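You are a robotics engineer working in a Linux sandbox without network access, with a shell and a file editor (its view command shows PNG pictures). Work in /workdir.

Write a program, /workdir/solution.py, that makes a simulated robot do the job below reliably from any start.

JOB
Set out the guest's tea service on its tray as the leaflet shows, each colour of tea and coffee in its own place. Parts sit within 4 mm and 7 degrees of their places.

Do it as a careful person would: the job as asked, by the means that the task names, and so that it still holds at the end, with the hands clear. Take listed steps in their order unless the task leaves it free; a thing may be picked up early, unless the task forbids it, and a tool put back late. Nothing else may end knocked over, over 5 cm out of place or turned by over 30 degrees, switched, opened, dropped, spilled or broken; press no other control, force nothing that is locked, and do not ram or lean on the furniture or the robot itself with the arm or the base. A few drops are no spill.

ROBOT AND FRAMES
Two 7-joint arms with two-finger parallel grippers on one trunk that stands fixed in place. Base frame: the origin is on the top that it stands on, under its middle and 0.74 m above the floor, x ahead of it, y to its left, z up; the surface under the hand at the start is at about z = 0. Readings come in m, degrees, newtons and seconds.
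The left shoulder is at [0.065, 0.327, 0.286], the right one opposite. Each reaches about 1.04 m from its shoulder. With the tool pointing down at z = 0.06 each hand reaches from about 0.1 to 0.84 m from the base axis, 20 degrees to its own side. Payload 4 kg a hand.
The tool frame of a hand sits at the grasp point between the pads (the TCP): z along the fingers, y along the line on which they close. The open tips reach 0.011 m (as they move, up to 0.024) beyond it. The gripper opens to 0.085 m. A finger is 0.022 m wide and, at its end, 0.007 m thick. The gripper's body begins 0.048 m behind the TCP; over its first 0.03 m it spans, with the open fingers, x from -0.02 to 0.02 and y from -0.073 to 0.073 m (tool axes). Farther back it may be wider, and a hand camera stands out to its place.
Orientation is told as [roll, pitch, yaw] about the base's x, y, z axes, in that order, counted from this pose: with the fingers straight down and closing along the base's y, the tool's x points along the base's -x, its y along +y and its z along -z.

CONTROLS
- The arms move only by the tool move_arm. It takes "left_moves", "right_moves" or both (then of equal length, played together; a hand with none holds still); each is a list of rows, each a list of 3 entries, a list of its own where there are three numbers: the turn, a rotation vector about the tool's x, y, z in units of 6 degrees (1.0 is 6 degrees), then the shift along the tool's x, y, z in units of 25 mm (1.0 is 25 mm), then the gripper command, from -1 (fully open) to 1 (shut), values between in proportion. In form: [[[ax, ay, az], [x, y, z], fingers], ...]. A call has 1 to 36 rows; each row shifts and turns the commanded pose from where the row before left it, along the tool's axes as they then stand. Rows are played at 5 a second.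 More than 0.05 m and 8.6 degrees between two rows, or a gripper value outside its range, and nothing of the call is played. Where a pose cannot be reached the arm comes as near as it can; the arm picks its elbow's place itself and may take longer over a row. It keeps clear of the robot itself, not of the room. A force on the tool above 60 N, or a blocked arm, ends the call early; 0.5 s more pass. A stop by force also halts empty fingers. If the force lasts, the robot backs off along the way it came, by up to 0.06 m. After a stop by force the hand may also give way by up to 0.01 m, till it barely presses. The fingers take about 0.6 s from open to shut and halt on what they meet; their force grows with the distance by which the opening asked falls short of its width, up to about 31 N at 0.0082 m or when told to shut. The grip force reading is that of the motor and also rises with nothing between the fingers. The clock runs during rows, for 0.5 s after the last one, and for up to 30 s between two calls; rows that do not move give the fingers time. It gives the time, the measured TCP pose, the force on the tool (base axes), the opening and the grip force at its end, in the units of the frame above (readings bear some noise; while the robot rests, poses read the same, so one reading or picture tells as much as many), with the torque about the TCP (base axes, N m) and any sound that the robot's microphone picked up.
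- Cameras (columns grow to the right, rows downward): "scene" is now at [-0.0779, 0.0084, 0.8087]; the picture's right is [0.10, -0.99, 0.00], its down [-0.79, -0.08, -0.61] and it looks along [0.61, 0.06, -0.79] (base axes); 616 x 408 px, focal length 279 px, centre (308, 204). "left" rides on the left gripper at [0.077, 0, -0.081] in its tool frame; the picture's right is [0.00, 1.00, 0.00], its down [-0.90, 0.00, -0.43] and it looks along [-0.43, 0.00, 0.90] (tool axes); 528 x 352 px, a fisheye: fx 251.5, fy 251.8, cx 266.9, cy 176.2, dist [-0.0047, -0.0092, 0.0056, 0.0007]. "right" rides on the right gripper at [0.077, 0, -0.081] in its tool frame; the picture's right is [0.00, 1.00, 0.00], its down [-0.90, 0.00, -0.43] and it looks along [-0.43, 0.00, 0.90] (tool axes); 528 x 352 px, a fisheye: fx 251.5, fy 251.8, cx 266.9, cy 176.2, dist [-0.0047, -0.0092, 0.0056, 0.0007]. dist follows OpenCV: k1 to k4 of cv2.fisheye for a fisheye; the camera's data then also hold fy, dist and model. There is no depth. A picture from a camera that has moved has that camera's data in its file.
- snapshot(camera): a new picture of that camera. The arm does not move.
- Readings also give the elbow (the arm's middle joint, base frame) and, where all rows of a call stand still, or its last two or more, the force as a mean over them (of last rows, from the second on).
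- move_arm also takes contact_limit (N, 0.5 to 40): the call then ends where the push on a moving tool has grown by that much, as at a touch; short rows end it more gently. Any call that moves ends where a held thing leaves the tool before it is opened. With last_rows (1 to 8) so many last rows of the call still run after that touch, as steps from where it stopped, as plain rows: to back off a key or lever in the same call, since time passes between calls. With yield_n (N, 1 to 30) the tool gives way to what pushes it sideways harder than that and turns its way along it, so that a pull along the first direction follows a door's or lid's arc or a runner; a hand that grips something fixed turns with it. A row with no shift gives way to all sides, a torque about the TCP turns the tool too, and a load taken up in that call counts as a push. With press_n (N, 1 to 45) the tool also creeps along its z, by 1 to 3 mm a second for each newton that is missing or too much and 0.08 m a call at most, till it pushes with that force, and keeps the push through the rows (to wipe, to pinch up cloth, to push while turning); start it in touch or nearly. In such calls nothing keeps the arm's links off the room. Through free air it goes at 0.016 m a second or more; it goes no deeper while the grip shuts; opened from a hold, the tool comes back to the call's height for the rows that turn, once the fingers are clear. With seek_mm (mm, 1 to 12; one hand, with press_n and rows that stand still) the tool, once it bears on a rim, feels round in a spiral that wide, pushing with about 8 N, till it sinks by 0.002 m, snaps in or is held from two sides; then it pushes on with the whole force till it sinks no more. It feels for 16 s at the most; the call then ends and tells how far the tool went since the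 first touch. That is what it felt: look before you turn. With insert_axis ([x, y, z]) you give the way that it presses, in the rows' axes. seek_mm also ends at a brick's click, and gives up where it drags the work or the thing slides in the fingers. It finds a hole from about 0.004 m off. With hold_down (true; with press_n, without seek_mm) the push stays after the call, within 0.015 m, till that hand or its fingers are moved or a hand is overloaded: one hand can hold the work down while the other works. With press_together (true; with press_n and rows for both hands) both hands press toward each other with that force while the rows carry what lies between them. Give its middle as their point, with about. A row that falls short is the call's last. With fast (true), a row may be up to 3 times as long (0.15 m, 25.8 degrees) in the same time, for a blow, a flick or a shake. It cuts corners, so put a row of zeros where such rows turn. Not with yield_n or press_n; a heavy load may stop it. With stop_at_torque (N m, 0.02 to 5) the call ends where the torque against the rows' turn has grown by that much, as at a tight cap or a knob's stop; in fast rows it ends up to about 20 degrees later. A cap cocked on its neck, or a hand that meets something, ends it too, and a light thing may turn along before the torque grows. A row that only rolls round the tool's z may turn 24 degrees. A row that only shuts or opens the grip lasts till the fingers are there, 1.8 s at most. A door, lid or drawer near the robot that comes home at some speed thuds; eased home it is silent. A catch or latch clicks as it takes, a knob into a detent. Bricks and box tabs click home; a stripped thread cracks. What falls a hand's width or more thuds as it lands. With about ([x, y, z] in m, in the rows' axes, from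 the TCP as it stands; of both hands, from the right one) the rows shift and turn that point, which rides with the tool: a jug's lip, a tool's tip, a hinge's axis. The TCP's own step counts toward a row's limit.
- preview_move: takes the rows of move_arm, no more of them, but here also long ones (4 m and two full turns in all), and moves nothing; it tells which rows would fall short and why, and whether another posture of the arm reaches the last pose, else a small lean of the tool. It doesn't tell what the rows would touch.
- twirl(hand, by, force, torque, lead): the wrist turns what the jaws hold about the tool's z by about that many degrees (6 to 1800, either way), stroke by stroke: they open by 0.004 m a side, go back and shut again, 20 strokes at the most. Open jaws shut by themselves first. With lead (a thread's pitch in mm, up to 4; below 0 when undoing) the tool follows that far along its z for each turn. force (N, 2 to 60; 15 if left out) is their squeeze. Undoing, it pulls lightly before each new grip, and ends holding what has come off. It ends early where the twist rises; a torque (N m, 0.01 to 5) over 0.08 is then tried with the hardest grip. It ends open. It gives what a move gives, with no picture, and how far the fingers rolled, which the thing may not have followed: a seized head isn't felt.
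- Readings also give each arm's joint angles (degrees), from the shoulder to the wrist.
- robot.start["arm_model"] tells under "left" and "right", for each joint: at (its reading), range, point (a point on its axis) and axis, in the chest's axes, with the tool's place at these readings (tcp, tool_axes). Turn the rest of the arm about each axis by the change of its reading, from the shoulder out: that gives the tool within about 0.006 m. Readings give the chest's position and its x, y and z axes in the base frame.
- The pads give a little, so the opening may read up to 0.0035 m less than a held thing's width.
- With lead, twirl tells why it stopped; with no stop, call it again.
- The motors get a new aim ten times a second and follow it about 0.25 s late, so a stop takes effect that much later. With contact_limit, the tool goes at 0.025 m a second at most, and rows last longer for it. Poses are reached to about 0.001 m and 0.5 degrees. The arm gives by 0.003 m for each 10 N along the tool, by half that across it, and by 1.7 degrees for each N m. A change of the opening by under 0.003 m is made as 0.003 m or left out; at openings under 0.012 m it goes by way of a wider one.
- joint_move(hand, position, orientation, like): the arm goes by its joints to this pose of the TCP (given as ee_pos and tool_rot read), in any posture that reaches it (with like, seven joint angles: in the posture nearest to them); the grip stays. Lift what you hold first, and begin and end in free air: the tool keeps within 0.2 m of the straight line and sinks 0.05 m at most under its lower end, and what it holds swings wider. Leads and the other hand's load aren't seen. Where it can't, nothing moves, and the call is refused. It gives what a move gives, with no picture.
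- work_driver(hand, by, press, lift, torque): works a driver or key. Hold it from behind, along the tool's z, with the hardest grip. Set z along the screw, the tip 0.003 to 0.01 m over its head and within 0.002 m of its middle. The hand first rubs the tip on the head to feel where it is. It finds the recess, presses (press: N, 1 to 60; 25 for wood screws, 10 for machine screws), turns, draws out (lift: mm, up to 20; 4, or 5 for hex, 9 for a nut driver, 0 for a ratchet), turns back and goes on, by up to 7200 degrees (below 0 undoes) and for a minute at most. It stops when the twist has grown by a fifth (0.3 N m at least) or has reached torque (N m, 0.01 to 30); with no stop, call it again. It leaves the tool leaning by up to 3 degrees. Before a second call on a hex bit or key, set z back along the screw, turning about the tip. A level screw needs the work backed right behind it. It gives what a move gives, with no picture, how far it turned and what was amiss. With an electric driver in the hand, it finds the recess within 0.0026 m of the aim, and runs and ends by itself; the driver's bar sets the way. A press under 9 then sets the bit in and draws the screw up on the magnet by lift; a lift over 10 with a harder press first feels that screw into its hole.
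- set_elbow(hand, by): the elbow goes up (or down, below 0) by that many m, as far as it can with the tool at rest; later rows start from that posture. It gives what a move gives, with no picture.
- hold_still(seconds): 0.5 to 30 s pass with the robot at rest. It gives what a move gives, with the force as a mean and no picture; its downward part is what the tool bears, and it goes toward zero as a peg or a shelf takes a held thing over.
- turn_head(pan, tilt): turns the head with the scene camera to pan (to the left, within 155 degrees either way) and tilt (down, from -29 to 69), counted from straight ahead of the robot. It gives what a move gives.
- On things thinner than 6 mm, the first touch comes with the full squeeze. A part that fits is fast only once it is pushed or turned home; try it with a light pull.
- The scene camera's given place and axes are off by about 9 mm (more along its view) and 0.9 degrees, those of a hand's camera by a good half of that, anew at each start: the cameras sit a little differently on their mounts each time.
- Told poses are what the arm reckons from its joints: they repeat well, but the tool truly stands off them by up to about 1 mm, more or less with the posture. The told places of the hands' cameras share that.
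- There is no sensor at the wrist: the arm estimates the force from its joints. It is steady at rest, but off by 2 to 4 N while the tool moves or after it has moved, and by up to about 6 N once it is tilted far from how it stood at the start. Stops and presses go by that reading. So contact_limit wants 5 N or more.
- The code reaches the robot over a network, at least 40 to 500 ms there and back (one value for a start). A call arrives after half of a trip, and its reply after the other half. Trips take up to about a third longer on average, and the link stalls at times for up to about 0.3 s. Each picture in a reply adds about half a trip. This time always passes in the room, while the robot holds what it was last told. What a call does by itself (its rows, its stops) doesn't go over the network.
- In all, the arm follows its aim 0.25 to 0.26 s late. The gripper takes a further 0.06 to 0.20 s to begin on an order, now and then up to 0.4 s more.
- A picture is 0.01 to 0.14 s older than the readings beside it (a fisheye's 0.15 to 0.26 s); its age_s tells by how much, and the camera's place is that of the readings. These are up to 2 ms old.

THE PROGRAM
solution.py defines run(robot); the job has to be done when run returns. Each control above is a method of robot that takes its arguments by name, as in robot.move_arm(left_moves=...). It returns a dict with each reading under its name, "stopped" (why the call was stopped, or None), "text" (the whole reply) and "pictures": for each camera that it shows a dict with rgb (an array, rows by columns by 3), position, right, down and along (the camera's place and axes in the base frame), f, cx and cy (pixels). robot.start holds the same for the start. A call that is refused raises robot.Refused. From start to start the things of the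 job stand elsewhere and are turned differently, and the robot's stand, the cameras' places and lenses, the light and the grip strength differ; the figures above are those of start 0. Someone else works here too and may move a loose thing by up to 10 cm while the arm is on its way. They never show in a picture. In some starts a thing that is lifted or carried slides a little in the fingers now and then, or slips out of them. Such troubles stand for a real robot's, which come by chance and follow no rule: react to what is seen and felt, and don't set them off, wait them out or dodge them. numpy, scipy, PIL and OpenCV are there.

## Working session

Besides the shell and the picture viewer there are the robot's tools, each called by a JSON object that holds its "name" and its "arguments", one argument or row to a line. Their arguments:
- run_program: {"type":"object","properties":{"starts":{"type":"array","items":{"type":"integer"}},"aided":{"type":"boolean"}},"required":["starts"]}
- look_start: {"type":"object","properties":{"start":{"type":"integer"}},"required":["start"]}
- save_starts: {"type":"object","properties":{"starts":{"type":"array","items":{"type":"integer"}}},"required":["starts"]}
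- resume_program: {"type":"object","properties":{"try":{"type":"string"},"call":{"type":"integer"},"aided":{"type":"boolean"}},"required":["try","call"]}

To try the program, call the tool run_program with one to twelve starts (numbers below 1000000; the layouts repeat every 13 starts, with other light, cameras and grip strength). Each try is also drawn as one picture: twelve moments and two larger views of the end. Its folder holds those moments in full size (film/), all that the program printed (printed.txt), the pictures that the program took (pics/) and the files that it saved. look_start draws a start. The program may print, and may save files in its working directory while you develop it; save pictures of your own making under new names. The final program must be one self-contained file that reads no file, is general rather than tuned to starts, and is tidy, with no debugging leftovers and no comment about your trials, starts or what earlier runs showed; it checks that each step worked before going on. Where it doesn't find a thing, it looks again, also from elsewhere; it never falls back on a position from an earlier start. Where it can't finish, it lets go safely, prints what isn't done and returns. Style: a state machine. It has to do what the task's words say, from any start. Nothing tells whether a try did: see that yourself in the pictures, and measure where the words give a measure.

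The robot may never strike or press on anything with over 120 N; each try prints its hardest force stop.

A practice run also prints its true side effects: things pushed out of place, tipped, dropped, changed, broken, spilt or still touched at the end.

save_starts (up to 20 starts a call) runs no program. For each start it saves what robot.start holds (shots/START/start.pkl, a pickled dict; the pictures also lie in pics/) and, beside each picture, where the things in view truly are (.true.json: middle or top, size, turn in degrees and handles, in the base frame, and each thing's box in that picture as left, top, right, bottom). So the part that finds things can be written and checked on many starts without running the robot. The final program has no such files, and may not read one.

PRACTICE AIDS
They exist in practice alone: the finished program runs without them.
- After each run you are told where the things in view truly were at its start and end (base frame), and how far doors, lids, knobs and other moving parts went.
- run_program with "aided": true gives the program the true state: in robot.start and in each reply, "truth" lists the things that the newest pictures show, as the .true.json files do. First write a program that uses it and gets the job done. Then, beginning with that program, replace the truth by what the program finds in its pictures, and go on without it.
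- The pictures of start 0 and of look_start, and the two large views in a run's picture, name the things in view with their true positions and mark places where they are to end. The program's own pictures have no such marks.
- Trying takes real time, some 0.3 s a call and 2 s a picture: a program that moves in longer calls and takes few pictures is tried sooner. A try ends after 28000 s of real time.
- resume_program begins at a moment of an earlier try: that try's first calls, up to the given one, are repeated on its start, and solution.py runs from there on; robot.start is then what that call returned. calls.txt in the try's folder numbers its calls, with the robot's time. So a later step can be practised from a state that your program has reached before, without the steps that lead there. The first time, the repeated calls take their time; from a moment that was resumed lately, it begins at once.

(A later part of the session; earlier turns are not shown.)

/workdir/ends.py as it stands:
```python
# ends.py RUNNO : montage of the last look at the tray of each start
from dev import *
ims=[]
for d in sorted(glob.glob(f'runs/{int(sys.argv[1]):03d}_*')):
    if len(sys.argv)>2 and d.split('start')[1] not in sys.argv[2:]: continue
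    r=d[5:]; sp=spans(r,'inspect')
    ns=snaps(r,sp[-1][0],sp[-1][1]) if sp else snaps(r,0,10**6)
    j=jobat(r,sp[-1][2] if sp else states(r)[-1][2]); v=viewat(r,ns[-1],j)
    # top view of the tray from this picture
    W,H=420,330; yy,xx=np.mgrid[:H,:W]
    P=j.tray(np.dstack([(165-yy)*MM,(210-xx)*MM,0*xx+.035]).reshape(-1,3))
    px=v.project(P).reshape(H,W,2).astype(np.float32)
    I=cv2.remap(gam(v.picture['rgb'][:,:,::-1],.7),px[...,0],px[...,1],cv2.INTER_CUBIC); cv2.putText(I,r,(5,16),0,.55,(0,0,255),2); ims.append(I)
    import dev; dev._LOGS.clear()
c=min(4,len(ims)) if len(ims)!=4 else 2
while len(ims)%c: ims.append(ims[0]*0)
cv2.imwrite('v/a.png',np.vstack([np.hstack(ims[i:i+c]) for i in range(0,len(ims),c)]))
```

{"name": "run_program", "arguments": {
  "starts": [77,78,79,80,82,83,84,85,86,87,88,89]
}}

```text
start 77: the program ran to its end; ended at 1234 s after 556 calls; force stops 0; side effects: none; picture: runs/033_start77/film.png
truly, at the start (base frame, m): tea tray middle [0.53, 0.365, 0.017], turned 90.0 degrees; saucer middle [0.448, 0.015, 0.019], turned 90.0 degrees; coffee cup middle [0.698, 0.019, 0.037], turned 86.0 degrees; small water bottle middle [0.404, 0.146, 0.075], turned 29.0 degrees; saucer middle [0.574, 0.015, 0.019], turned 90.0 degrees; coffee cup middle [0.728, 0.338, 0.028], turned 113.0 degrees; small water bottle middle [0.485, 0.139, 0.075], turned 25.0 degrees; welcome card middle [0.59, 0.132, 0.052], turned 90.0 degrees; lower divider middle [0.42, 0.623, 0.025], turned 90.0 degrees; upper divider middle [0.48, 0.623, 0.029], turned 90.0 degrees; breakfast tea carton middle [0.548, 0.663, 0.034], turned 90.0 degrees; mint tea carton middle [0.485, 0.724, 0.034], turned 135.0 degrees; camomile tea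 carton middle [0.549, 0.57, 0.034], turned -93.0 degrees; berry tea carton middle [0.548, 0.735, 0.034], turned 90.0 degrees; coffee capsule middle [0.721, 0.658, 0.02], turned 83.0 degrees; coffee capsule middle [0.625, 0.685, 0.023], turned -159.0 degrees
truly, at the end (base frame, m): tea tray middle [0.53, 0.365, 0.017], turned 90.0 degrees; saucer middle [0.596, 0.257, 0.017], turned 120.0 degrees; coffee cup middle [0.596, 0.265, 0.044], turned 90.0 degrees; small water bottle middle [0.456, 0.302, 0.073], turned 59.0 degrees; saucer middle [0.596, 0.367, 0.017], turned 119.0 degrees; coffee cup middle [0.596, 0.376, 0.044], turned 89.0 degrees; small water bottle middle [0.456, 0.237, 0.073], turned 39.0 degrees; welcome card middle [0.449, 0.374, 0.05], turned 90.0 degrees; upper divider middle [0.46, 0.473, 0.028], turned 0.0 degrees; breakfast tea carton middle [0.434, 0.449, 0.033], turned 90.0 degrees; mint tea carton middle [0.434, 0.496, 0.033], turned 90.0 degrees; camomile tea carton middle [0.484, 0.448, 0.033], turned -91.0 degrees; berry tea carton middle [0.483, 0.497, 0.033], turned 89.0 degrees; coffee capsule middle [0.63, 0.504, 0.021], turned 79.0 degrees; coffee capsule middle [0.631, 0.451, 0.021], turned -174.0 degrees; coffee capsule middle [0.582, 0.504, 0.021], turned -89.0 degrees
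carry: the left hand fell short: stopped in row 8 (left hand): the held thing left the tool; the commanded pose is now the measured one
real s 1522 cpu 184 calls 556 clock 1233.5

start 78: the program ran to its end; ended at 1039 s after 490 calls; force stops 0; side effects: none; picture: runs/033_start78/film.png
truly, at the start (base frame, m): tea tray middle [0.53, 0.065, 0.017], turned 90.0 degrees; saucer middle [0.449, -0.299, 0.019], turned 93.0 degrees; coffee cup middle [0.694, -0.305, 0.037], turned -148.0 degrees; small water bottle middle [0.419, -0.179, 0.075], turned 93.0 degrees; saucer middle [0.575, -0.292, 0.019], turned 93.0 degrees; coffee cup middle [0.671, -0.189, 0.037], turned 93.0 degrees; small water bottle middle [0.518, -0.172, 0.075], turned 151.0 degrees; welcome card middle [0.584, -0.174, 0.052], turned 93.0 degrees; lower divider middle [0.42, 0.323, 0.025], turned 90.0 degrees; upper divider middle [0.48, 0.323, 0.029], turned 90.0 degrees; breakfast tea carton middle [0.548, 0.363, 0.034], turned 90.0 degrees; mint tea carton middle [0.464, 0.461, 0.034], turned -153.0 degrees; camomile tea carton middle [0.548, 0.291, 0.034], turned 90.0 degrees; berry tea carton middle [0.548, 0.435, 0.034], turned 90.0 degrees; coffee capsule middle [0.699, 0.491, 0.014], turned -117.0 degrees; coffee capsule middle [0.613, 0.363, 0.023], turned 90.0 degrees
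truly, at the end (base frame, m): tea tray middle [0.53, 0.065, 0.017], turned 90.0 degrees; saucer middle [0.596, -0.044, 0.017], turned 108.0 degrees; coffee cup middle [0.598, -0.035, 0.044], turned 89.0 degrees; small water bottle middle [0.454, 0.002, 0.073], turned 108.0 degrees; saucer middle [0.596, 0.067, 0.017], turned 123.0 degrees; coffee cup middle [0.596, 0.076, 0.044], turned 91.0 degrees; small water bottle middle [0.456, -0.063, 0.073], turned 151.0 degrees; welcome card middle [0.451, 0.075, 0.05], turned 90.0 degrees; lower divider middle [0.459, 0.173, 0.024], turned 90.0 degrees; upper divider middle [0.46, 0.173, 0.028], turned 0.0 degrees; breakfast tea carton middle [0.434, 0.148, 0.033], turned 90.0 degrees; mint tea carton middle [0.435, 0.196, 0.033], turned -180.0 degrees; camomile tea carton middle [0.485, 0.149, 0.033], turned 90.0 degrees; berry tea carton middle [0.484, 0.196, 0.033], turned 89.0 degrees; coffee capsule middle [0.632, 0.205, 0.021], turned -147.0 degrees; coffee capsule middle [0.631, 0.15, 0.021], turned 75.0 degrees
real s 1379 cpu 163 calls 490 clock 1039.0

start 79: the program ran to its end; ended at 1457 s after 667 calls; force stops 0; side effects: none; picture: runs/033_start79/film.png
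truly, at the start (base frame, m): tea tray middle [0.53, 0.365, 0.017], turned 90.0 degrees; saucer middle [0.448, 0.015, 0.019], turned 90.0 degrees; coffee cup middle [0.679, -0.079, 0.026], turned -30.0 degrees; small water bottle middle [0.245, 0.102, 0.066], turned -69.0 degrees; saucer middle [0.574, 0.015, 0.019], turned 90.0 degrees; coffee cup middle [0.723, 0.21, 0.028], turned 77.0 degrees; small water bottle middle [0.51, 0.137, 0.075], turned 90.0 degrees; welcome card middle [0.59, 0.132, 0.052], turned 90.0 degrees; lower divider middle [0.42, 0.623, 0.025], turned 90.0 degrees; upper divider middle [0.48, 0.623, 0.029], turned 90.0 degrees; breakfast tea carton middle [0.548, 0.663, 0.034], turned 90.0 degrees; mint tea carton middle [0.485, 0.711, 0.034], turned 117.0 degrees; camomile tea carton middle [0.551, 0.598, 0.034], turned 120.0 degrees; berry tea carton middle [0.467, 0.769, 0.034], turned -88.0 degrees; coffee capsule middle [0.712, 0.53, 0.014], turned -158.0 degrees; coffee capsule middle [0.613, 0.663, 0.023], turned 90.0 degrees
truly, at the end (base frame, m): tea tray middle [0.53, 0.365, 0.017], turned 90.0 degrees; saucer middle [0.597, 0.257, 0.017], turned 128.0 degrees; coffee cup middle [0.596, 0.266, 0.044], turned 90.0 degrees; small water bottle middle [0.456, 0.237, 0.073], turned -24.0 degrees; saucer middle [0.597, 0.367, 0.017], turned 120.0 degrees; coffee cup middle [0.596, 0.377, 0.044], turned 90.0 degrees; small water bottle middle [0.456, 0.304, 0.073], turned 104.0 degrees; welcome card middle [0.448, 0.376, 0.05], turned 90.0 degrees; lower divider middle [0.459, 0.473, 0.024], turned 90.0 degrees; upper divider middle [0.459, 0.473, 0.028], turned 0.0 degrees; breakfast tea carton middle [0.435, 0.451, 0.033],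 turned 90.0 degrees; mint tea carton middle [0.435, 0.497, 0.033], turned 90.0 degrees; camomile tea carton middle [0.484, 0.449, 0.033], turned 90.0 degrees; berry tea carton middle [0.483, 0.498, 0.033], turned -90.0 degrees; coffee capsule middle [0.63, 0.451, 0.021], turned -158.0 degrees; coffee capsule middle [0.631, 0.504, 0.021], turned 75.0 degrees
carry: the left hand fell short: stopped in row 22 (left hand): the held thing left the tool; the commanded pose is now the measured one
carry: the left hand fell short: out of reach
carry: the left hand fell short: stopped in row 6 (left hand): the arm was blocked (upper arm on something outside); the commanded pose is now the measured one
real s 1819 cpu 268 calls 667 clock 1457.0

start 80: the program ran to its end; ended at 1265 s after 555 calls; force stops 0; side effects: none; picture: runs/033_start80/film.png
truly, at the start (base frame, m): tea tray middle [0.53, 0.315, 0.017], turned 90.0 degrees; saucer middle [0.448, -0.035, 0.019], turned 90.0 degrees; coffee cup middle [0.676, -0.047, 0.037], turned 90.0 degrees; small water bottle middle [0.252, 0.015, 0.066], turned -56.0 degrees; saucer middle [0.574, -0.035, 0.019], turned 90.0 degrees; coffee cup middle [0.706, 0.16, 0.028], turned -83.0 degrees; small water bottle middle [0.496, 0.086, 0.075], turned -4.0 degrees; welcome card middle [0.59, 0.082, 0.052], turned 90.0 degrees; lower divider middle [0.42, 0.573, 0.025], turned 90.0 degrees; upper divider middle [0.48, 0.573, 0.029], turned 90.0 degrees; breakfast tea carton middle [0.519, 0.592, 0.034], turned 18.0 degrees; mint tea carton middle [0.477, 0.668, 0.034], turned -174.0 degrees; camomile tea carton middle [0.547, 0.523, 0.034], turned 100.0 degrees; berry tea carton middle [0.548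, 0.685, 0.034], turned 90.0 degrees; coffee capsule middle [0.712, 0.737, 0.019], turned -109.0 degrees; coffee capsule middle [0.613, 0.613, 0.023], turned 90.0 degrees
truly, at the end (base frame, m): tea tray middle [0.53, 0.315, 0.017], turned 90.0 degrees; saucer middle [0.596, 0.207, 0.017], turned 120.0 degrees; coffee cup middle [0.597, 0.216, 0.044], turned 90.0 degrees; small water bottle middle [0.456, 0.187, 0.073], turned -11.0 degrees; saucer middle [0.597, 0.318, 0.017], turned 120.0 degrees; coffee cup middle [0.597, 0.326, 0.044], turned 91.0 degrees; small water bottle middle [0.456, 0.253, 0.073], turned 11.0 degrees; welcome card middle [0.451, 0.325, 0.05], turned 90.0 degrees; lower divider middle [0.459, 0.423, 0.024], turned 90.0 degrees; upper divider middle [0.459, 0.424, 0.028], turned -180.0 degrees; breakfast tea carton middle [0.436, 0.4, 0.033], turned 0.0 degrees; mint tea carton middle [0.435, 0.448, 0.033], turned -180.0 degrees; camomile tea carton middle [0.484, 0.399, 0.033], turned 90.0 degrees; berry tea carton middle [0.484, 0.449, 0.033], turned 90.0 degrees; coffee capsule middle [0.632, 0.454, 0.021], turned -121.0 degrees; coffee capsule middle [0.63, 0.401, 0.021], turned 61.0 degrees
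real s 1571 cpu 167 calls 555 clock 1265.3

start 82: the program ran to its end; ended at 1453 s after 578 calls; force stops 0; side effects: none; picture: runs/033_start82/film.png
truly, at the start (base frame, m): tea tray middle [0.53, 0.315, 0.017], turned 90.0 degrees; saucer middle [0.448, -0.035, 0.019], turned 90.0 degrees; coffee cup middle [0.711, -0.049, 0.037], turned -40.0 degrees; small water bottle middle [0.245, 0.027, 0.066], turned 96.0 degrees; saucer middle [0.574, -0.035, 0.019], turned 90.0 degrees; coffee cup middle [0.676, 0.063, 0.037], turned 90.0 degrees; small water bottle middle [0.51, 0.087, 0.075], turned 90.0 degrees; welcome card middle [0.59, 0.082, 0.052], turned 90.0 degrees; lower divider middle [0.42, 0.573, 0.025], turned 90.0 degrees; upper divider middle [0.48, 0.573, 0.029], turned 90.0 degrees; breakfast tea carton middle [0.548, 0.613, 0.034], turned 90.0 degrees; mint tea carton middle [0.477, 0.667, 0.034], turned -66.0 degrees; camomile tea carton middle [0.548, 0.541, 0.034], turned 90.0 degrees; berry tea carton middle [0.548, 0.685, 0.034], turned 90.0 degrees; coffee capsule middle [0.632, 0.736, 0.019], turned -176.0 degrees; coffee capsule middle [0.613, 0.613, 0.023], turned 90.0 degrees
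truly, at the end (base frame, m): tea tray middle [0.53, 0.315, 0.017], turned 90.0 degrees; saucer middle [0.597, 0.207, 0.017], turned 120.0 degrees; coffee cup middle [0.595, 0.214, 0.044], turned 90.0 degrees; small water bottle middle [0.455, 0.187, 0.073], turned 141.0 degrees; saucer middle [0.597, 0.318, 0.017], turned 120.0 degrees; coffee cup middle [0.595, 0.326, 0.044], turned 91.0 degrees; small water bottle middle [0.456, 0.252, 0.073], turned 105.0 degrees; welcome card middle [0.449, 0.325, 0.05], turned 90.0 degrees; lower divider middle [0.459, 0.424, 0.024], turned 90.0 degrees; upper divider middle [0.46, 0.423, 0.028], turned 0.0 degrees; breakfast tea carton middle [0.436, 0.399, 0.033], turned 90.0 degrees; mint tea carton middle [0.435, 0.448, 0.033], turned -90.0 degrees; camomile tea carton middle [0.484, 0.398, 0.033], turned 90.0 degrees; berry tea carton middle [0.484, 0.447, 0.033], turned 90.0 degrees; coffee capsule middle [0.631, 0.454, 0.021], turned 152.0 degrees; coffee capsule middle [0.631, 0.401, 0.021], turned 75.0 degrees
real s 1779 cpu 167 calls 578 clock 1453.1

start 83: the program ran to its end; ended at 1009 s after 485 calls; force stops 0; side effects: none; picture: runs/033_start83/film.png
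truly, at the start (base frame, m): tea tray middle [0.53, 0.315, 0.017], turned 90.0 degrees; saucer middle [0.448, -0.035, 0.019], turned 90.0 degrees; coffee cup middle [0.733, -0.041, 0.028], turned -81.0 degrees; small water bottle middle [0.425, 0.087, 0.075], turned 90.0 degrees; saucer middle [0.574, -0.035, 0.019], turned 90.0 degrees; coffee cup middle [0.676, 0.063, 0.037], turned 90.0 degrees; small water bottle middle [0.515, 0.098, 0.075], turned 137.0 degrees; welcome card middle [0.59, 0.082, 0.052], turned 90.0 degrees; lower divider middle [0.42, 0.573, 0.025], turned 90.0 degrees; upper divider middle [0.48, 0.573, 0.029], turned 90.0 degrees; breakfast tea carton middle [0.548, 0.613, 0.034], turned 90.0 degrees; mint tea carton middle [0.458, 0.708, 0.034], turned -141.0 degrees; camomile tea carton middle [0.548, 0.541, 0.034], turned 90.0 degrees; berry tea carton middle [0.524, 0.702, 0.034], turned 59.0 degrees; coffee capsule middle [0.711, 0.405, 0.014], turned 115.0 degrees; coffee capsule middle [0.613, 0.613, 0.023], turned 90.0 degrees
truly, at the end (base frame, m): tea tray middle [0.53, 0.315, 0.017], turned 90.0 degrees; saucer middle [0.596, 0.207, 0.017], turned 120.0 degrees; coffee cup middle [0.596, 0.215, 0.044], turned 90.0 degrees; small water bottle middle [0.456, 0.188, 0.073], turned 105.0 degrees; saucer middle [0.598, 0.317, 0.017], turned 120.0 degrees; coffee cup middle [0.596, 0.326, 0.044], turned 90.0 degrees; small water bottle middle [0.456, 0.252, 0.073], turned 151.0 degrees; welcome card middle [0.449, 0.325, 0.05], turned 90.0 degrees; lower divider middle [0.459, 0.423, 0.024], turned 90.0 degrees; upper divider middle [0.46, 0.423, 0.028], turned 0.0 degrees; breakfast tea carton middle [0.436, 0.401, 0.033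], turned 90.0 degrees; mint tea carton middle [0.436, 0.448, 0.033], turned -180.0 degrees; camomile tea carton middle [0.484, 0.398, 0.033], turned 90.0 degrees; berry tea carton middle [0.484, 0.447, 0.033], turned 0.0 degrees; coffee capsule middle [0.632, 0.402, 0.021], turned 115.0 degrees; coffee capsule middle [0.632, 0.455, 0.021], turned 75.0 degrees
real s 1352 cpu 150 calls 485 clock 1009.0

start 84: the program ran to its end; ended at 1043 s after 508 calls; force stops 0; side effects: none; picture: runs/033_start84/film.png
truly, at the start (base frame, m): tea tray middle [0.53, 0.465, 0.017], turned 90.0 degrees; saucer middle [0.448, 0.115, 0.019], turned 90.0 degrees; coffee cup middle [0.728, 0.103, 0.028], turned 133.0 degrees; small water bottle middle [0.425, 0.237, 0.075], turned 90.0 degrees; saucer middle [0.574, 0.115, 0.019], turned 90.0 degrees; coffee cup middle [0.719, 0.355, 0.028], turned -72.0 degrees; small water bottle middle [0.541, 0.238, 0.075], turned -151.0 degrees; welcome card middle [0.59, 0.232, 0.052], turned 90.0 degrees; lower divider middle [0.42, 0.723, 0.025], turned 90.0 degrees; upper divider middle [0.48, 0.723, 0.029], turned 90.0 degrees; breakfast tea carton middle [0.539, 0.756, 0.034], turned -82.0 degrees; mint tea carton middle [0.456, 0.846, 0.034], turned -44.0 degrees; camomile tea carton middle [0.518, 0.688, 0.034], turned 99.0 degrees; berry tea carton middle [0.53, 0.855, 0.034], turned 7.0 degrees; coffee capsule middle [0.715, 0.547, 0.014], turned 56.0 degrees; coffee capsule middle [0.613, 0.763, 0.023], turned 90.0 degrees
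truly, at the end (base frame, m): tea tray middle [0.53, 0.465, 0.017], turned 90.0 degrees; saucer middle [0.597, 0.357, 0.017], turned 119.0 degrees; coffee cup middle [0.597, 0.367, 0.044], turned 90.0 degrees; small water bottle middle [0.455, 0.403, 0.073], turned 120.0 degrees; saucer middle [0.597, 0.468, 0.017], turned 120.0 degrees; coffee cup middle [0.597, 0.477, 0.044], turned 90.0 degrees; small water bottle middle [0.456, 0.338, 0.073], turned -136.0 degrees; welcome card middle [0.449, 0.476, 0.05], turned 90.0 degrees; lower divider middle [0.459, 0.573, 0.024], turned 90.0 degrees; upper divider middle [0.459, 0.573, 0.028], turned 0.0 degrees; breakfast tea carton middle [0.436, 0.55, 0.033], turned -90.0 degrees; mint tea carton middle [0.436, 0.598, 0.033], turned -90.0 degrees; camomile tea carton middle [0.483, 0.549, 0.033], turned 89.0 degrees; berry tea carton middle [0.484, 0.597, 0.033], turned 0.0 degrees; coffee capsule middle [0.631, 0.552, 0.021], turned 56.0 degrees; coffee capsule middle [0.631, 0.606, 0.021], turned 75.0 degrees
real s 1411 cpu 172 calls 508 clock 1042.7

start 85: the simulator could not run this start; take another

start 86: the program ran to its end; ended at 1396 s after 584 calls; force stops 0; side effects: none; picture: runs/033_start86/film.png
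truly, at the start (base frame, m): tea tray middle [0.523, 0.452, 0.017], turned 90.0 degrees; saucer middle [0.453, 0.087, 0.019], turned 89.0 degrees; coffee cup middle [0.694, 0.069, 0.037], turned -113.0 degrees; small water bottle middle [0.409, 0.187, 0.075], turned 88.0 degrees; saucer middle [0.579, 0.086, 0.019], turned 89.0 degrees; coffee cup middle [0.705, 0.177, 0.037], turned 77.0 degrees; small water bottle middle [0.516, 0.208, 0.075], turned 89.0 degrees; welcome card middle [0.596, 0.202, 0.052], turned 89.0 degrees; lower divider middle [0.423, 0.708, 0.025], turned 90.0 degrees; upper divider middle [0.483, 0.708, 0.029], turned 90.0 degrees; breakfast tea carton middle [0.551, 0.748, 0.034], turned 90.0 degrees; mint tea carton middle [0.468, 0.82, 0.034], turned 90.0 degrees; camomile tea carton middle [0.527, 0.686, 0.034], turned 174.0 degrees; berry tea carton middle [0.558, 0.854, 0.034], turned -140.0 degrees; coffee capsule middle [0.726, 0.709, 0.019], turned -142.0 degrees; coffee capsule middle [0.616, 0.748, 0.023], turned 90.0 degrees
truly, at the end (base frame, m): tea tray middle [0.524, 0.452, 0.017], turned 90.0 degrees; saucer middle [0.59, 0.346, 0.017], turned 120.0 degrees; coffee cup middle [0.59, 0.354, 0.044], turned 91.0 degrees; small water bottle middle [0.45, 0.323, 0.073], turned 103.0 degrees; saucer middle [0.59, 0.456, 0.017], turned 135.0 degrees; coffee cup middle [0.589, 0.463, 0.044], turned 91.0 degrees; small water bottle middle [0.449, 0.39, 0.073], turned 120.0 degrees; welcome card middle [0.441, 0.461, 0.05], turned 90.0 degrees; lower divider middle [0.452, 0.559, 0.024], turned 90.0 degrees; upper divider middle [0.451, 0.559, 0.028], turned 0.0 degrees; breakfast tea carton middle [0.428, 0.537, 0.033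], turned 90.0 degrees; mint tea carton middle [0.428, 0.584, 0.033], turned 90.0 degrees; camomile tea carton middle [0.477, 0.535, 0.033], turned -180.0 degrees; berry tea carton middle [0.475, 0.583, 0.033], turned -180.0 degrees; coffee capsule middle [0.624, 0.593, 0.021], turned -143.0 degrees; coffee capsule middle [0.624, 0.539, 0.021], turned 76.0 degrees
real s 1727 cpu 175 calls 584 clock 1395.4

start 87: the program ran to its end; ended at 1076 s after 491 calls; force stops 0; side effects: none; picture: runs/033_start87/film.png
truly, at the start (base frame, m): tea tray middle [0.53, 0.465, 0.017], turned 90.0 degrees; saucer middle [0.448, 0.115, 0.019], turned 90.0 degrees; coffee cup middle [0.721, 0.333, 0.028], turned 84.0 degrees; small water bottle middle [0.425, 0.237, 0.075], turned 90.0 degrees; saucer middle [0.574, 0.115, 0.019], turned 90.0 degrees; coffee cup middle [0.69, 0.083, 0.037], turned 77.0 degrees; small water bottle middle [0.492, 0.254, 0.075], turned 96.0 degrees; welcome card middle [0.59, 0.232, 0.052], turned 90.0 degrees; lower divider middle [0.42, 0.73, 0.025], turned 90.0 degrees; upper divider middle [0.48, 0.73, 0.029], turned 90.0 degrees; breakfast tea carton middle [0.548, 0.769, 0.034], turned 90.0 degrees; mint tea carton middle [0.466, 0.842, 0.034], turned 90.0 degrees; camomile tea carton middle [0.548, 0.697, 0.034], turned 90.0 degrees; berry tea carton middle [0.549, 0.841, 0.034], turned 90.0 degrees; coffee capsule middle [0.721, 0.788, 0.02], turned -140.0 degrees; coffee capsule middle [0.613, 0.769, 0.023], turned 90.0 degrees
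truly, at the end (base frame, m): tea tray middle [0.53, 0.465, 0.017], turned 90.0 degrees; saucer middle [0.596, 0.358, 0.017], turned 120.0 degrees; coffee cup middle [0.596, 0.476, 0.044], turned 90.0 degrees; small water bottle middle [0.456, 0.337, 0.073], turned 105.0 degrees; saucer middle [0.597, 0.467, 0.017], turned 120.0 degrees; coffee cup middle [0.596, 0.366, 0.044], turned 89.0 degrees; small water bottle middle [0.456, 0.403, 0.073], turned 111.0 degrees; welcome card middle [0.45, 0.475, 0.05], turned 90.0 degrees; lower divider middle [0.459, 0.573, 0.024], turned 90.0 degrees; upper divider middle [0.46, 0.573, 0.028], turned 0.0 degrees; breakfast tea carton middle [0.435, 0.55, 0.033], turned 90.0 degrees; mint tea carton middle [0.435, 0.598, 0.033], turned 90.0 degrees; camomile tea carton middle [0.484, 0.549, 0.033], turned 90.0 degrees; berry tea carton middle [0.484, 0.597, 0.033], turned 89.0 degrees; coffee capsule middle [0.632, 0.605, 0.021], turned -129.0 degrees; coffee capsule middle [0.63, 0.551, 0.021], turned 75.0 degrees
real s 1361 cpu 159 calls 491 clock 1076.1

start 88: the program ran to its end; ended at 1571 s after 571 calls; force stops 0; side effects: none; picture: runs/033_start88/film.png
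truly, at the start (base frame, m): tea tray middle [0.53, 0.465, 0.017], turned 90.0 degrees; saucer middle [0.448, 0.115, 0.019], turned 90.0 degrees; coffee cup middle [0.725, 0.016, 0.022], turned -148.0 degrees; small water bottle middle [0.307, 0.194, 0.066], turned 48.0 degrees; saucer middle [0.574, 0.115, 0.019], turned 90.0 degrees; coffee cup middle [0.699, 0.225, 0.037], turned -143.0 degrees; small water bottle middle [0.51, 0.237, 0.075], turned 90.0 degrees; welcome card middle [0.59, 0.232, 0.052], turned 90.0 degrees; lower divider middle [0.42, 0.723, 0.025], turned 90.0 degrees; upper divider middle [0.48, 0.723, 0.029], turned 90.0 degrees; breakfast tea carton middle [0.533, 0.749, 0.034], turned 95.0 degrees; mint tea carton middle [0.467, 0.866, 0.034], turned -53.0 degrees; camomile tea carton middle [0.548, 0.691, 0.034], turned 90.0 degrees; berry tea carton middle [0.548, 0.835, 0.034], turned 90.0 degrees; coffee capsule middle [0.677, 0.702, 0.023], turned 160.0 degrees; coffee capsule middle [0.613, 0.763, 0.023], turned 90.0 degrees
truly, at the end (base frame, m): tea tray middle [0.53, 0.465, 0.017], turned 90.0 degrees; saucer middle [0.596, 0.358, 0.017], turned 120.0 degrees; coffee cup middle [0.596, 0.367, 0.044], turned 90.0 degrees; small water bottle middle [0.455, 0.338, 0.073], turned 78.0 degrees; saucer middle [0.597, 0.467, 0.017], turned 120.0 degrees; coffee cup middle [0.597, 0.476, 0.044], turned 85.0 degrees; small water bottle middle [0.456, 0.404, 0.073], turned 105.0 degrees; welcome card middle [0.45, 0.475, 0.05], turned 90.0 degrees; lower divider middle [0.459, 0.573, 0.024], turned 90.0 degrees; upper divider middle [0.459, 0.573, 0.028], turned 0.0 degrees; breakfast tea carton middle [0.434, 0.55, 0.033], turned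 90.0 degrees; mint tea carton middle [0.436, 0.598, 0.033], turned -90.0 degrees; camomile tea carton middle [0.484, 0.549, 0.033], turned 90.0 degrees; berry tea carton middle [0.484, 0.597, 0.033], turned 90.0 degrees; coffee capsule middle [0.63, 0.551, 0.021], turned 145.0 degrees; coffee capsule middle [0.631, 0.605, 0.021], turned 76.0 degrees
real s 1860 cpu 224 calls 571 clock 1571.0

start 89: the program ran to its end; ended at 1192 s after 486 calls; force stops 0; side effects: none; picture: runs/033_start89/film.png
truly, at the start (base frame, m): tea tray middle [0.53, -0.035, 0.017], turned 90.0 degrees; saucer middle [0.45, -0.402, 0.019], turned 93.0 degrees; coffee cup middle [0.726, -0.374, 0.028], turned -165.0 degrees; small water bottle middle [0.42, -0.282, 0.075], turned 93.0 degrees; saucer middle [0.576, -0.395, 0.019], turned 93.0 degrees; coffee cup middle [0.722, -0.09, 0.028], turned 89.0 degrees; small water bottle middle [0.644, -0.297, 0.075], turned 177.0 degrees; welcome card middle [0.585, -0.278, 0.052], turned 93.0 degrees; lower divider middle [0.42, 0.223, 0.025], turned 90.0 degrees; upper divider middle [0.48, 0.223, 0.029], turned 90.0 degrees; breakfast tea carton middle [0.564, 0.245, 0.034], turned -88.0 degrees; mint tea carton middle [0.465, 0.335, 0.034], turned 90.0 degrees; camomile tea carton middle [0.548, 0.191, 0.034], turned 90.0 degrees; berry tea carton middle [0.548, 0.335, 0.034], turned 90.0 degrees; coffee capsule middle [0.734, 0.302, 0.014], turned -19.0 degrees; coffee capsule middle [0.616, 0.241, 0.023], turned 177.0 degrees
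truly, at the end (base frame, m): tea tray middle [0.53, -0.035, 0.017], turned 90.0 degrees; saucer middle [0.597, -0.142, 0.017], turned 121.0 degrees; coffee cup middle [0.598, -0.134, 0.044], turned 88.0 degrees; small water bottle middle [0.455, -0.097, 0.073], turned 108.0 degrees; saucer middle [0.597, -0.032, 0.017], turned 123.0 degrees; coffee cup middle [0.596, -0.023, 0.044], turned 90.0 degrees; small water bottle middle [0.456, -0.162, 0.073], turned -168.0 degrees; welcome card middle [0.448, -0.024, 0.05], turned 90.0 degrees; lower divider middle [0.459, 0.073, 0.024], turned 90.0 degrees; upper divider middle [0.46, 0.073, 0.028], turned 0.0 degrees; breakfast tea carton middle [0.435, 0.048, 0.033], turned -90.0 degrees; mint tea carton middle [0.435, 0.097, 0.033], turned 90.0 degrees; camomile tea carton middle [0.484, 0.049, 0.033], turned 90.0 degrees; berry tea carton middle [0.484, 0.097, 0.033], turned 90.0 degrees; coffee capsule middle [0.631, 0.104, 0.021], turned -34.0 degrees; coffee capsule middle [0.632, 0.051, 0.021], turned 162.0 degrees
real s 1476 cpu 169 calls 486 clock 1191.8
```

```bash
cd /workdir; cat tr.sh; ./tr.sh 033 | cut -c1-170; python3 ends.py 33
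```

```text
#!/bin/bash
# tr.sh RUNNO : irregular lines of the traces
for d in /workdir/runs/$(printf %03d $1)_*; do echo "== ${d##*/}"; grep -v -E "(approach -> GRASP|grasp -> CARRY|carry -> AIM|aim -> SEAT|seat -> RELEASE|release -> VERIFY|verify -> CHOOSE|choose -> |find_tray -> SURVEY|finish -> DONE|inspect -> FINISH|recover -> CHOOSE)" $d/trace.txt | cut -c1-150; done
== 027_start52
6-38 t101 cpu54 survey -> CHOOSE []
48-51 t153 cpu0 carry -> TROUBLE let go at [0.433 0.276 0.053] 
53-60 t176 cpu3 search -> CHOOSE []
60-70 t206 cpu11 study -> CHOOSE 
70-70 t206 cpu17 detour -> APPROACH 
93-104 t316 cpu12 study -> CHOOSE 
104-104 t316 cpu12 detour -> APPROACH 
111-114 t360 cpu0 grasp -> CHOOSE 
114-121 t385 cpu1 search -> CHOOSE []
121-131 t412 cpu10 study -> CHOOSE 
131-131 t412 cpu10 detour -> APPROACH 
148-151 t480 cpu0 seat -> AIM 
159-170 t518 cpu12 study -> CHOOSE 
170-170 t518 cpu0 detour -> APPROACH 
201-204 t596 cpu0 carry -> TROUBLE let go at [0.458 0.171 0.062] 
206-213 t624 cpu3 search -> CHOOSE []
213-223 t653 cpu14 study -> CHOOSE 
223-223 t653 cpu0 detour -> APPROACH 
245-246 t717 cpu0 verify -> STUDY 
246-257 t740 cpu15 study -> CHOOSE 
257-257 t740 cpu0 detour -> APPROACH 
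257-262 t762 cpu0 approach -> CHOOSE 
262-269 t792 cpu16 search -> CHOOSE ['upper divider']
269-307 t904 cpu45 survey -> CHOOSE ['upper divider']
307-307 t904 cpu0 survey -> FINISH ['upper divider']
307-307 t904 cpu0 finish -> CHOOSE 
358-361 t1041 cpu0 carry -> TROUBLE let go at [0.451 0.074 0.107] 
363-369 t1063 cpu20 search -> CHOOSE ['welcome card']
369-407 t1180 cpu60 survey -> CHOOSE ['welcome card']
407-407 t1180 cpu0 survey -> FINISH ['welcome card']
407-407 t1180 cpu0 finish -> CHOOSE 
== 027_start53
6-38 t88 cpu69 survey -> CHOOSE []
48-51 t137 cpu0 carry -> TROUBLE let go at [0.429 0.589 0.053] 
53-60 t165 cpu1 search -> CHOOSE []
60-70 t190 cpu11 study -> CHOOSE 
102-105 t272 cpu0 carry -> TROUBLE let go at [0.475 0.602 0.069] 
107-114 t299 cpu2 search -> CHOOSE []
114-124 t325 cpu19 study -> CHOOSE 
197-200 t483 cpu0 carry -> TROUBLE let go at [0.453 0.37  0.157] 
202-208 t504 cpu7 search -> CHOOSE []
208-218 t535 cpu16 study -> CHOOSE 
218-218 t535 cpu12 detour -> APPROACH 
242-253 t638 cpu14 study -> CHOOSE 
253-253 t638 cpu9 detour -> APPROACH 
253-260 t687 cpu0 approach -> CHOOSE 
260-260 t687 cpu8 detour -> APPROACH 
287-299 t790 cpu14 study -> CHOOSE 
== 027_start54
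6-38 t96 cpu55 survey -> CHOOSE []
48-51 t146 cpu0 carry -> TROUBLE let go at [0.45  0.457 0.052] 
53-60 t175 cpu1 search -> CHOOSE []
60-70 t200 cpu13 study -> CHOOSE 
70-70 t200 cpu0 detour -> APPROACH 
102-105 t283 cpu0 carry -> TROUBLE let go at [0.471 0.483 0.077] 
107-113 t309 cpu5 search -> CHOOSE []
113-123 t338 cpu18 study -> CHOOSE 
123-123 t338 cpu10 detour -> APPROACH 
146-157 t434 cpu14 study -> CHOOSE 
157-157 t434 cpu9 detour -> APPROACH 
173-176 t502 cpu0 seat -> AIM 
183-184 t516 cpu0 verify -> STUDY 
184-195 t541 cpu15 study -> CHOOSE 
195-201 t585 cpu16 search -> CHOOSE ['upper divider']
201-239 t694 cpu52 survey -> CHOOSE ['upper divider']
239-239 t694 cpu0 survey -> FINISH ['upper divider']
239-239 t694 cpu0 finish -> CHOOSE 
290-293 t822 cpu0 carry -> TROUBLE let go at [0.462 0.307 0.157] 
295-301 t844 cpu20 search -> CHOOSE ['welcome card']
301-339 t954 cpu52 survey -> CHOOSE ['welcome card']
339-339 t954 cpu0 survey -> FINISH ['welcome card']
339-339 t954 cpu0 finish -> CHOOSE 
== 027_start56
6-38 t104 cpu58 survey -> CHOOSE []
48-51 t154 cpu0 carry -> TROUBLE let go at [0.422 0.566 0.053] 
53-60 t184 cpu5 search -> CHOOSE []
60-70 t214 cpu14 study -> CHOOSE 
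70-70 t214 cpu14 detour -> CHOOSE 
70-80 t275 cpu14 study -> CHOOSE 
80-80 t275 cpu15 detour -> CHOOSE 
80-90 t337 cpu12 study -> CHOOSE 
90-90 t337 cpu11 detour -> FINISH 
90-90 t337 cpu0 finish -> CHOOSE 
101-103 t382 cpu0 carry -> TROUBLE let go at [0.48  0.572 0.053] 
105-112 t411 cpu2 search -> CHOOSE []
112-122 t439 cpu21 study -> CHOOSE 
195-198 t609 cpu0 carry -> TROUBLE let go at [0.572 0.114 0.158] 
200-206 t630 cpu8 search -> CHOOSE []
206-216 t663 cpu19 study -> CHOOSE 
== 027_start57
6-38 t101 cpu57 survey -> CHOOSE []
48-51 t152 cpu0 carry -> TROUBLE let go at [0.435 0.511 0.053] 
53-60 t181 cpu3 search -> CHOOSE []
60-70 t209 cpu12 study -> CHOOSE 
70-70 t209 cpu15 detour -> APPROACH 
94-105 t321 cpu12 study -> CHOOSE 
105-105 t321 cpu10 detour -> APPROACH 
127-128 t387 cpu0 verify -> STUDY 
128-139 t414 cpu13 study -> CHOOSE 
139-139 t414 cpu0 detour -> APPROACH 
152-155 t462 cpu0 seat -> SQUARE_UP 
155-157 t471 cpu0 square_up -> CARRY 
160-163 t483 cpu0 seat -> SQUARE_UP 
163-165 t493 cpu0 square_up -> CARRY 
168-171 t504 cpu0 seat -> SQUARE_UP 
171-173 t513 cpu0 square_up -> CARRY 
176-179 t525 cpu0 seat -> SQUARE_UP 
179-181 t534 cpu0 square_up -> CARRY 
184-187 t546 cpu0 seat -> SQUARE_UP 
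187-189 t555 cpu0 square_up -> CARRY 
192-195 t567 cpu0 seat -> SQUARE_UP 
195-197 t576 cpu0 square_up -> CARRY 
200-203 t588 cpu0 seat -> SQUARE_UP 
203-205 t598 cpu0 square_up -> CARRY 
208-211 t609 cpu0 seat -> SQUARE_UP 
211-213 t619 cpu0 square_up -> CARRY 
216-219 t630 cpu0 seat -> SQUARE_UP 
219-221 t640 cpu0 square_up -> CARRY 
224-227 t651 cpu0 seat -> SQUARE_UP 
227-229 t660 cpu0 square_up -> CARRY 
232-235 t672 cpu0 seat -> SQUARE_UP 
235-237 t682 cpu0 square_up -> CARRY 
240-243 t693 cpu0 seat -> SQUARE_UP 
243-245 t703 cpu0 square_up -> CARRY 
248-251 t714 cpu0 seat -> TROUBLE the lower divider does not go in 
251-251 t714 cpu0 recover -> CARRY 
261-272 t761 cpu15 study -> CHOOSE 
272-272 t761 cpu0 detour -> APPROACH 
286-289 t814 cpu0 seat -> SQUARE_UP 
289-291 t824 cpu0 square_up -> CARRY 
294-297 t835 cpu0 seat -> SQUARE_UP 
297-299 t844 cpu0 square_up -> CARRY 
302-305 t855 cpu0 seat -> SQUARE_UP 
305-307 t864 cpu0 square_up -> CARRY 
310-313 t874 cpu0 seat -> SQUARE_UP 
313-315 t884 cpu0 square_up -> CARRY 
318-321 t894 cpu0 seat -> SQUARE_UP 
321-323 t904 cpu0 square_up -> CARRY 
326-329 t916 cpu0 seat -> SQUARE_UP 
329-331 t925 cpu0 square_up -> CARRY 
334-337 t936 cpu0 seat -> SQUARE_UP 
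337-339 t946 cpu0 square_up -> CARRY 
342-345 t957 cpu0 seat -> SQUARE_UP 
345-347 t966 cpu0 square_up -> CARRY 
350-353 t978 cpu0 seat -> SQUARE_UP 
353-355 t987 cpu0 square_up -> CARRY 
358-361 t998 cpu0 seat -> SQUARE_UP 
361-363 t1008 cpu0 square_up -> CARRY 
366-369 t1019 cpu0 seat -> SQUARE_UP 
369-371 t1028 cpu0 square_up -> CARRY 
374-377 t1040 cpu0 seat -> SQUARE_UP 
377-379 t1049 cpu0 square_up -> CARRY 
383-386 t1061 cpu0 seat -> TROUBLE the lower divider does not go in 
386-386 t1061 cpu0 recover -> CARRY 
396-407 t1109 cpu10 study -> CHOOSE 
407-407 t1109 cpu0 detour -> APPROACH 
439-442 t1184 cpu0 carry -> TROUBLE let go at [0.459 0.452 0.063] 
444-451 t1211 cpu3 search -> CHOOSE []
451-461 t1239 cpu18 study -> CHOOSE 
461-461 t1239 cpu14 detour -> APPROACH 
483-483 t1321 cpu11 detour -> CHOOSE 
483-498 t1364 cpu15 study -> CHOOSE 
498-498 t1364 cpu9 detour -> CHOOSE 
498-508 t1421 cpu16 study -> CHOOSE 
508-508 t1421 cpu13 detour -> FINISH 
508-508 t1421 cpu0 finish -> CHOOSE 
559-562 t1560 cpu0 carry -> TROUBLE let go at [0.482 0.268 0.157] 
564-570 t1581 cpu24 search -> CHOOSE ['welcome card']
570-608 t1699 cpu59 survey -> CHOOSE ['welcome card']
608-608 t1699 cpu0 survey -> FINISH ['welcome card']
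608-608 t1699 cpu0 finish -> CHOOSE 
== 027_start60
6-34 t87 cpu51 survey -> CHOOSE []
44-47 t137 cpu0 carry -> TROUBLE let go at [0.43  0.674 0.053] 
49-56 t166 cpu1 search -> CHOOSE []
56-66 t192 cpu14 study -> CHOOSE 
98-101 t284 cpu0 carry -> TROUBLE let go at [0.46  0.611 0.077] 
103-109 t310 cpu3 search -> CHOOSE []
109-119 t339 cpu16 study -> CHOOSE 
119-119 t339 cpu12 detour -> APPROACH 
142-153 t444 cpu14 study -> CHOOSE 
153-153 t444 cpu9 detour -> APPROACH 
168-169 t512 cpu0 aim -> CARRY 
172-175 t522 cpu0 seat -> AIM 
176-179 t529 cpu0 seat -> AIM 
186-187 t543 cpu0 verify -> STUDY 
187-198 t570 cpu12 study -> CHOOSE 
198-198 t570 cpu0 detour -> APPROACH 
198-203 t595 cpu0 approach -> CHOOSE 
203-213 t621 cpu13 search -> CHOOSE ['upper divider']
213-247 t718 cpu44 survey -> CHOOSE ['upper divider']
247-247 t718 cpu0 survey -> FINISH ['upper divider']
247-247 t718 cpu0 finish -> CHOOSE 
298-301 t856 cpu0 carry -> TROUBLE let go at [0.461 0.431 0.158] 
303-309 t886 cpu4 search -> CHOOSE []
309-319 t915 cpu17 study -> CHOOSE 
319-319 t915 cpu7 detour -> APPROACH 
335-336 t978 cpu0 aim -> CARRY 
346-357 t1023 cpu16 study -> CHOOSE 
357-357 t1023 cpu8 detour -> APPROACH 
380-392 t1134 cpu14 study -> CHOOSE 
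407-410 t1190 cpu0 seat -> AIM 
411-414 t1194 cpu0 seat -> AIM 
415-418 t1198 cpu0 seat -> AIM 
419-422 t1202 cpu0 seat -> AIM 
423-426 t1207 cpu0 seat -> AIM 
427-430 t1211 cpu0 seat -> AIM 
431-434 t1216 cpu0 seat -> AIM 
435-438 t1220 cpu0 seat -> AIM 
439-442 t1224 cpu0 seat -> AIM 
443-446 t1229 cpu0 seat -> AIM 
447-450 t1233 cpu0 seat -> AIM 
451-454 t1237 cpu0 seat -> AIM 
455-458 t1242 cpu0 seat -> TROUBLE the welcome card does not go in 
458-458 t1242 cpu0 recover -> CARRY 
462-465 t1262 cpu0 seat -> AIM 
473-484 t1300 cpu17 study -> CHOOSE 
499-502 t1349 cpu0 seat -> AIM 
503-506 t1353 cpu0 seat -> AIM 
507-510 t1357 cpu0 seat -> AIM 
511-514 t1362 cpu0 seat -> AIM 
515-518 t1366 cpu0 seat -> AIM 
519-522 t1370 cpu0 seat -> AIM 
523-526 t1374 cpu0 seat -> AIM 
527-530 t1379 cpu0 seat -> AIM 
531-534 t1383 cpu0 seat -> AIM 
535-538 t1387 cpu0 seat -> AIM 
539-542 t1392 cpu0 seat -> AIM 
543-546 t1396 cpu0 seat -> AIM 
547-551 t1401 cpu0 seat -> TROUBLE the welcome card does not go in 
551-551 t1401 cpu0 recover -> CARRY 
562-573 t1461 cpu16 study -> CHOOSE 
588-591 t1510 cpu0 seat -> AIM 
592-595 t1514 cpu0 seat -> AIM 
596-599 t1519 cpu0 seat -> AIM 
600-603 t1523 cpu0 seat -> AIM 
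604-607 t1527 cpu0 seat -> AIM 
608-611 t1532 cpu0 seat -> AIM 
612-615 t1536 cpu0 seat -> AIM 
616-619 t1540 cpu0 seat -> AIM 
620-623 t1544 cpu0 seat -> AIM 
624-627 t1549 cpu0 seat -> AIM 
628-631 t1553 cpu0 seat -> AIM 
632-635 t1557 cpu0 seat -> AIM 
636-639 t1562 cpu0 seat -> TROUBLE the welcome card does not go in 
642-648 t1591 cpu19 search -> CHOOSE []
```

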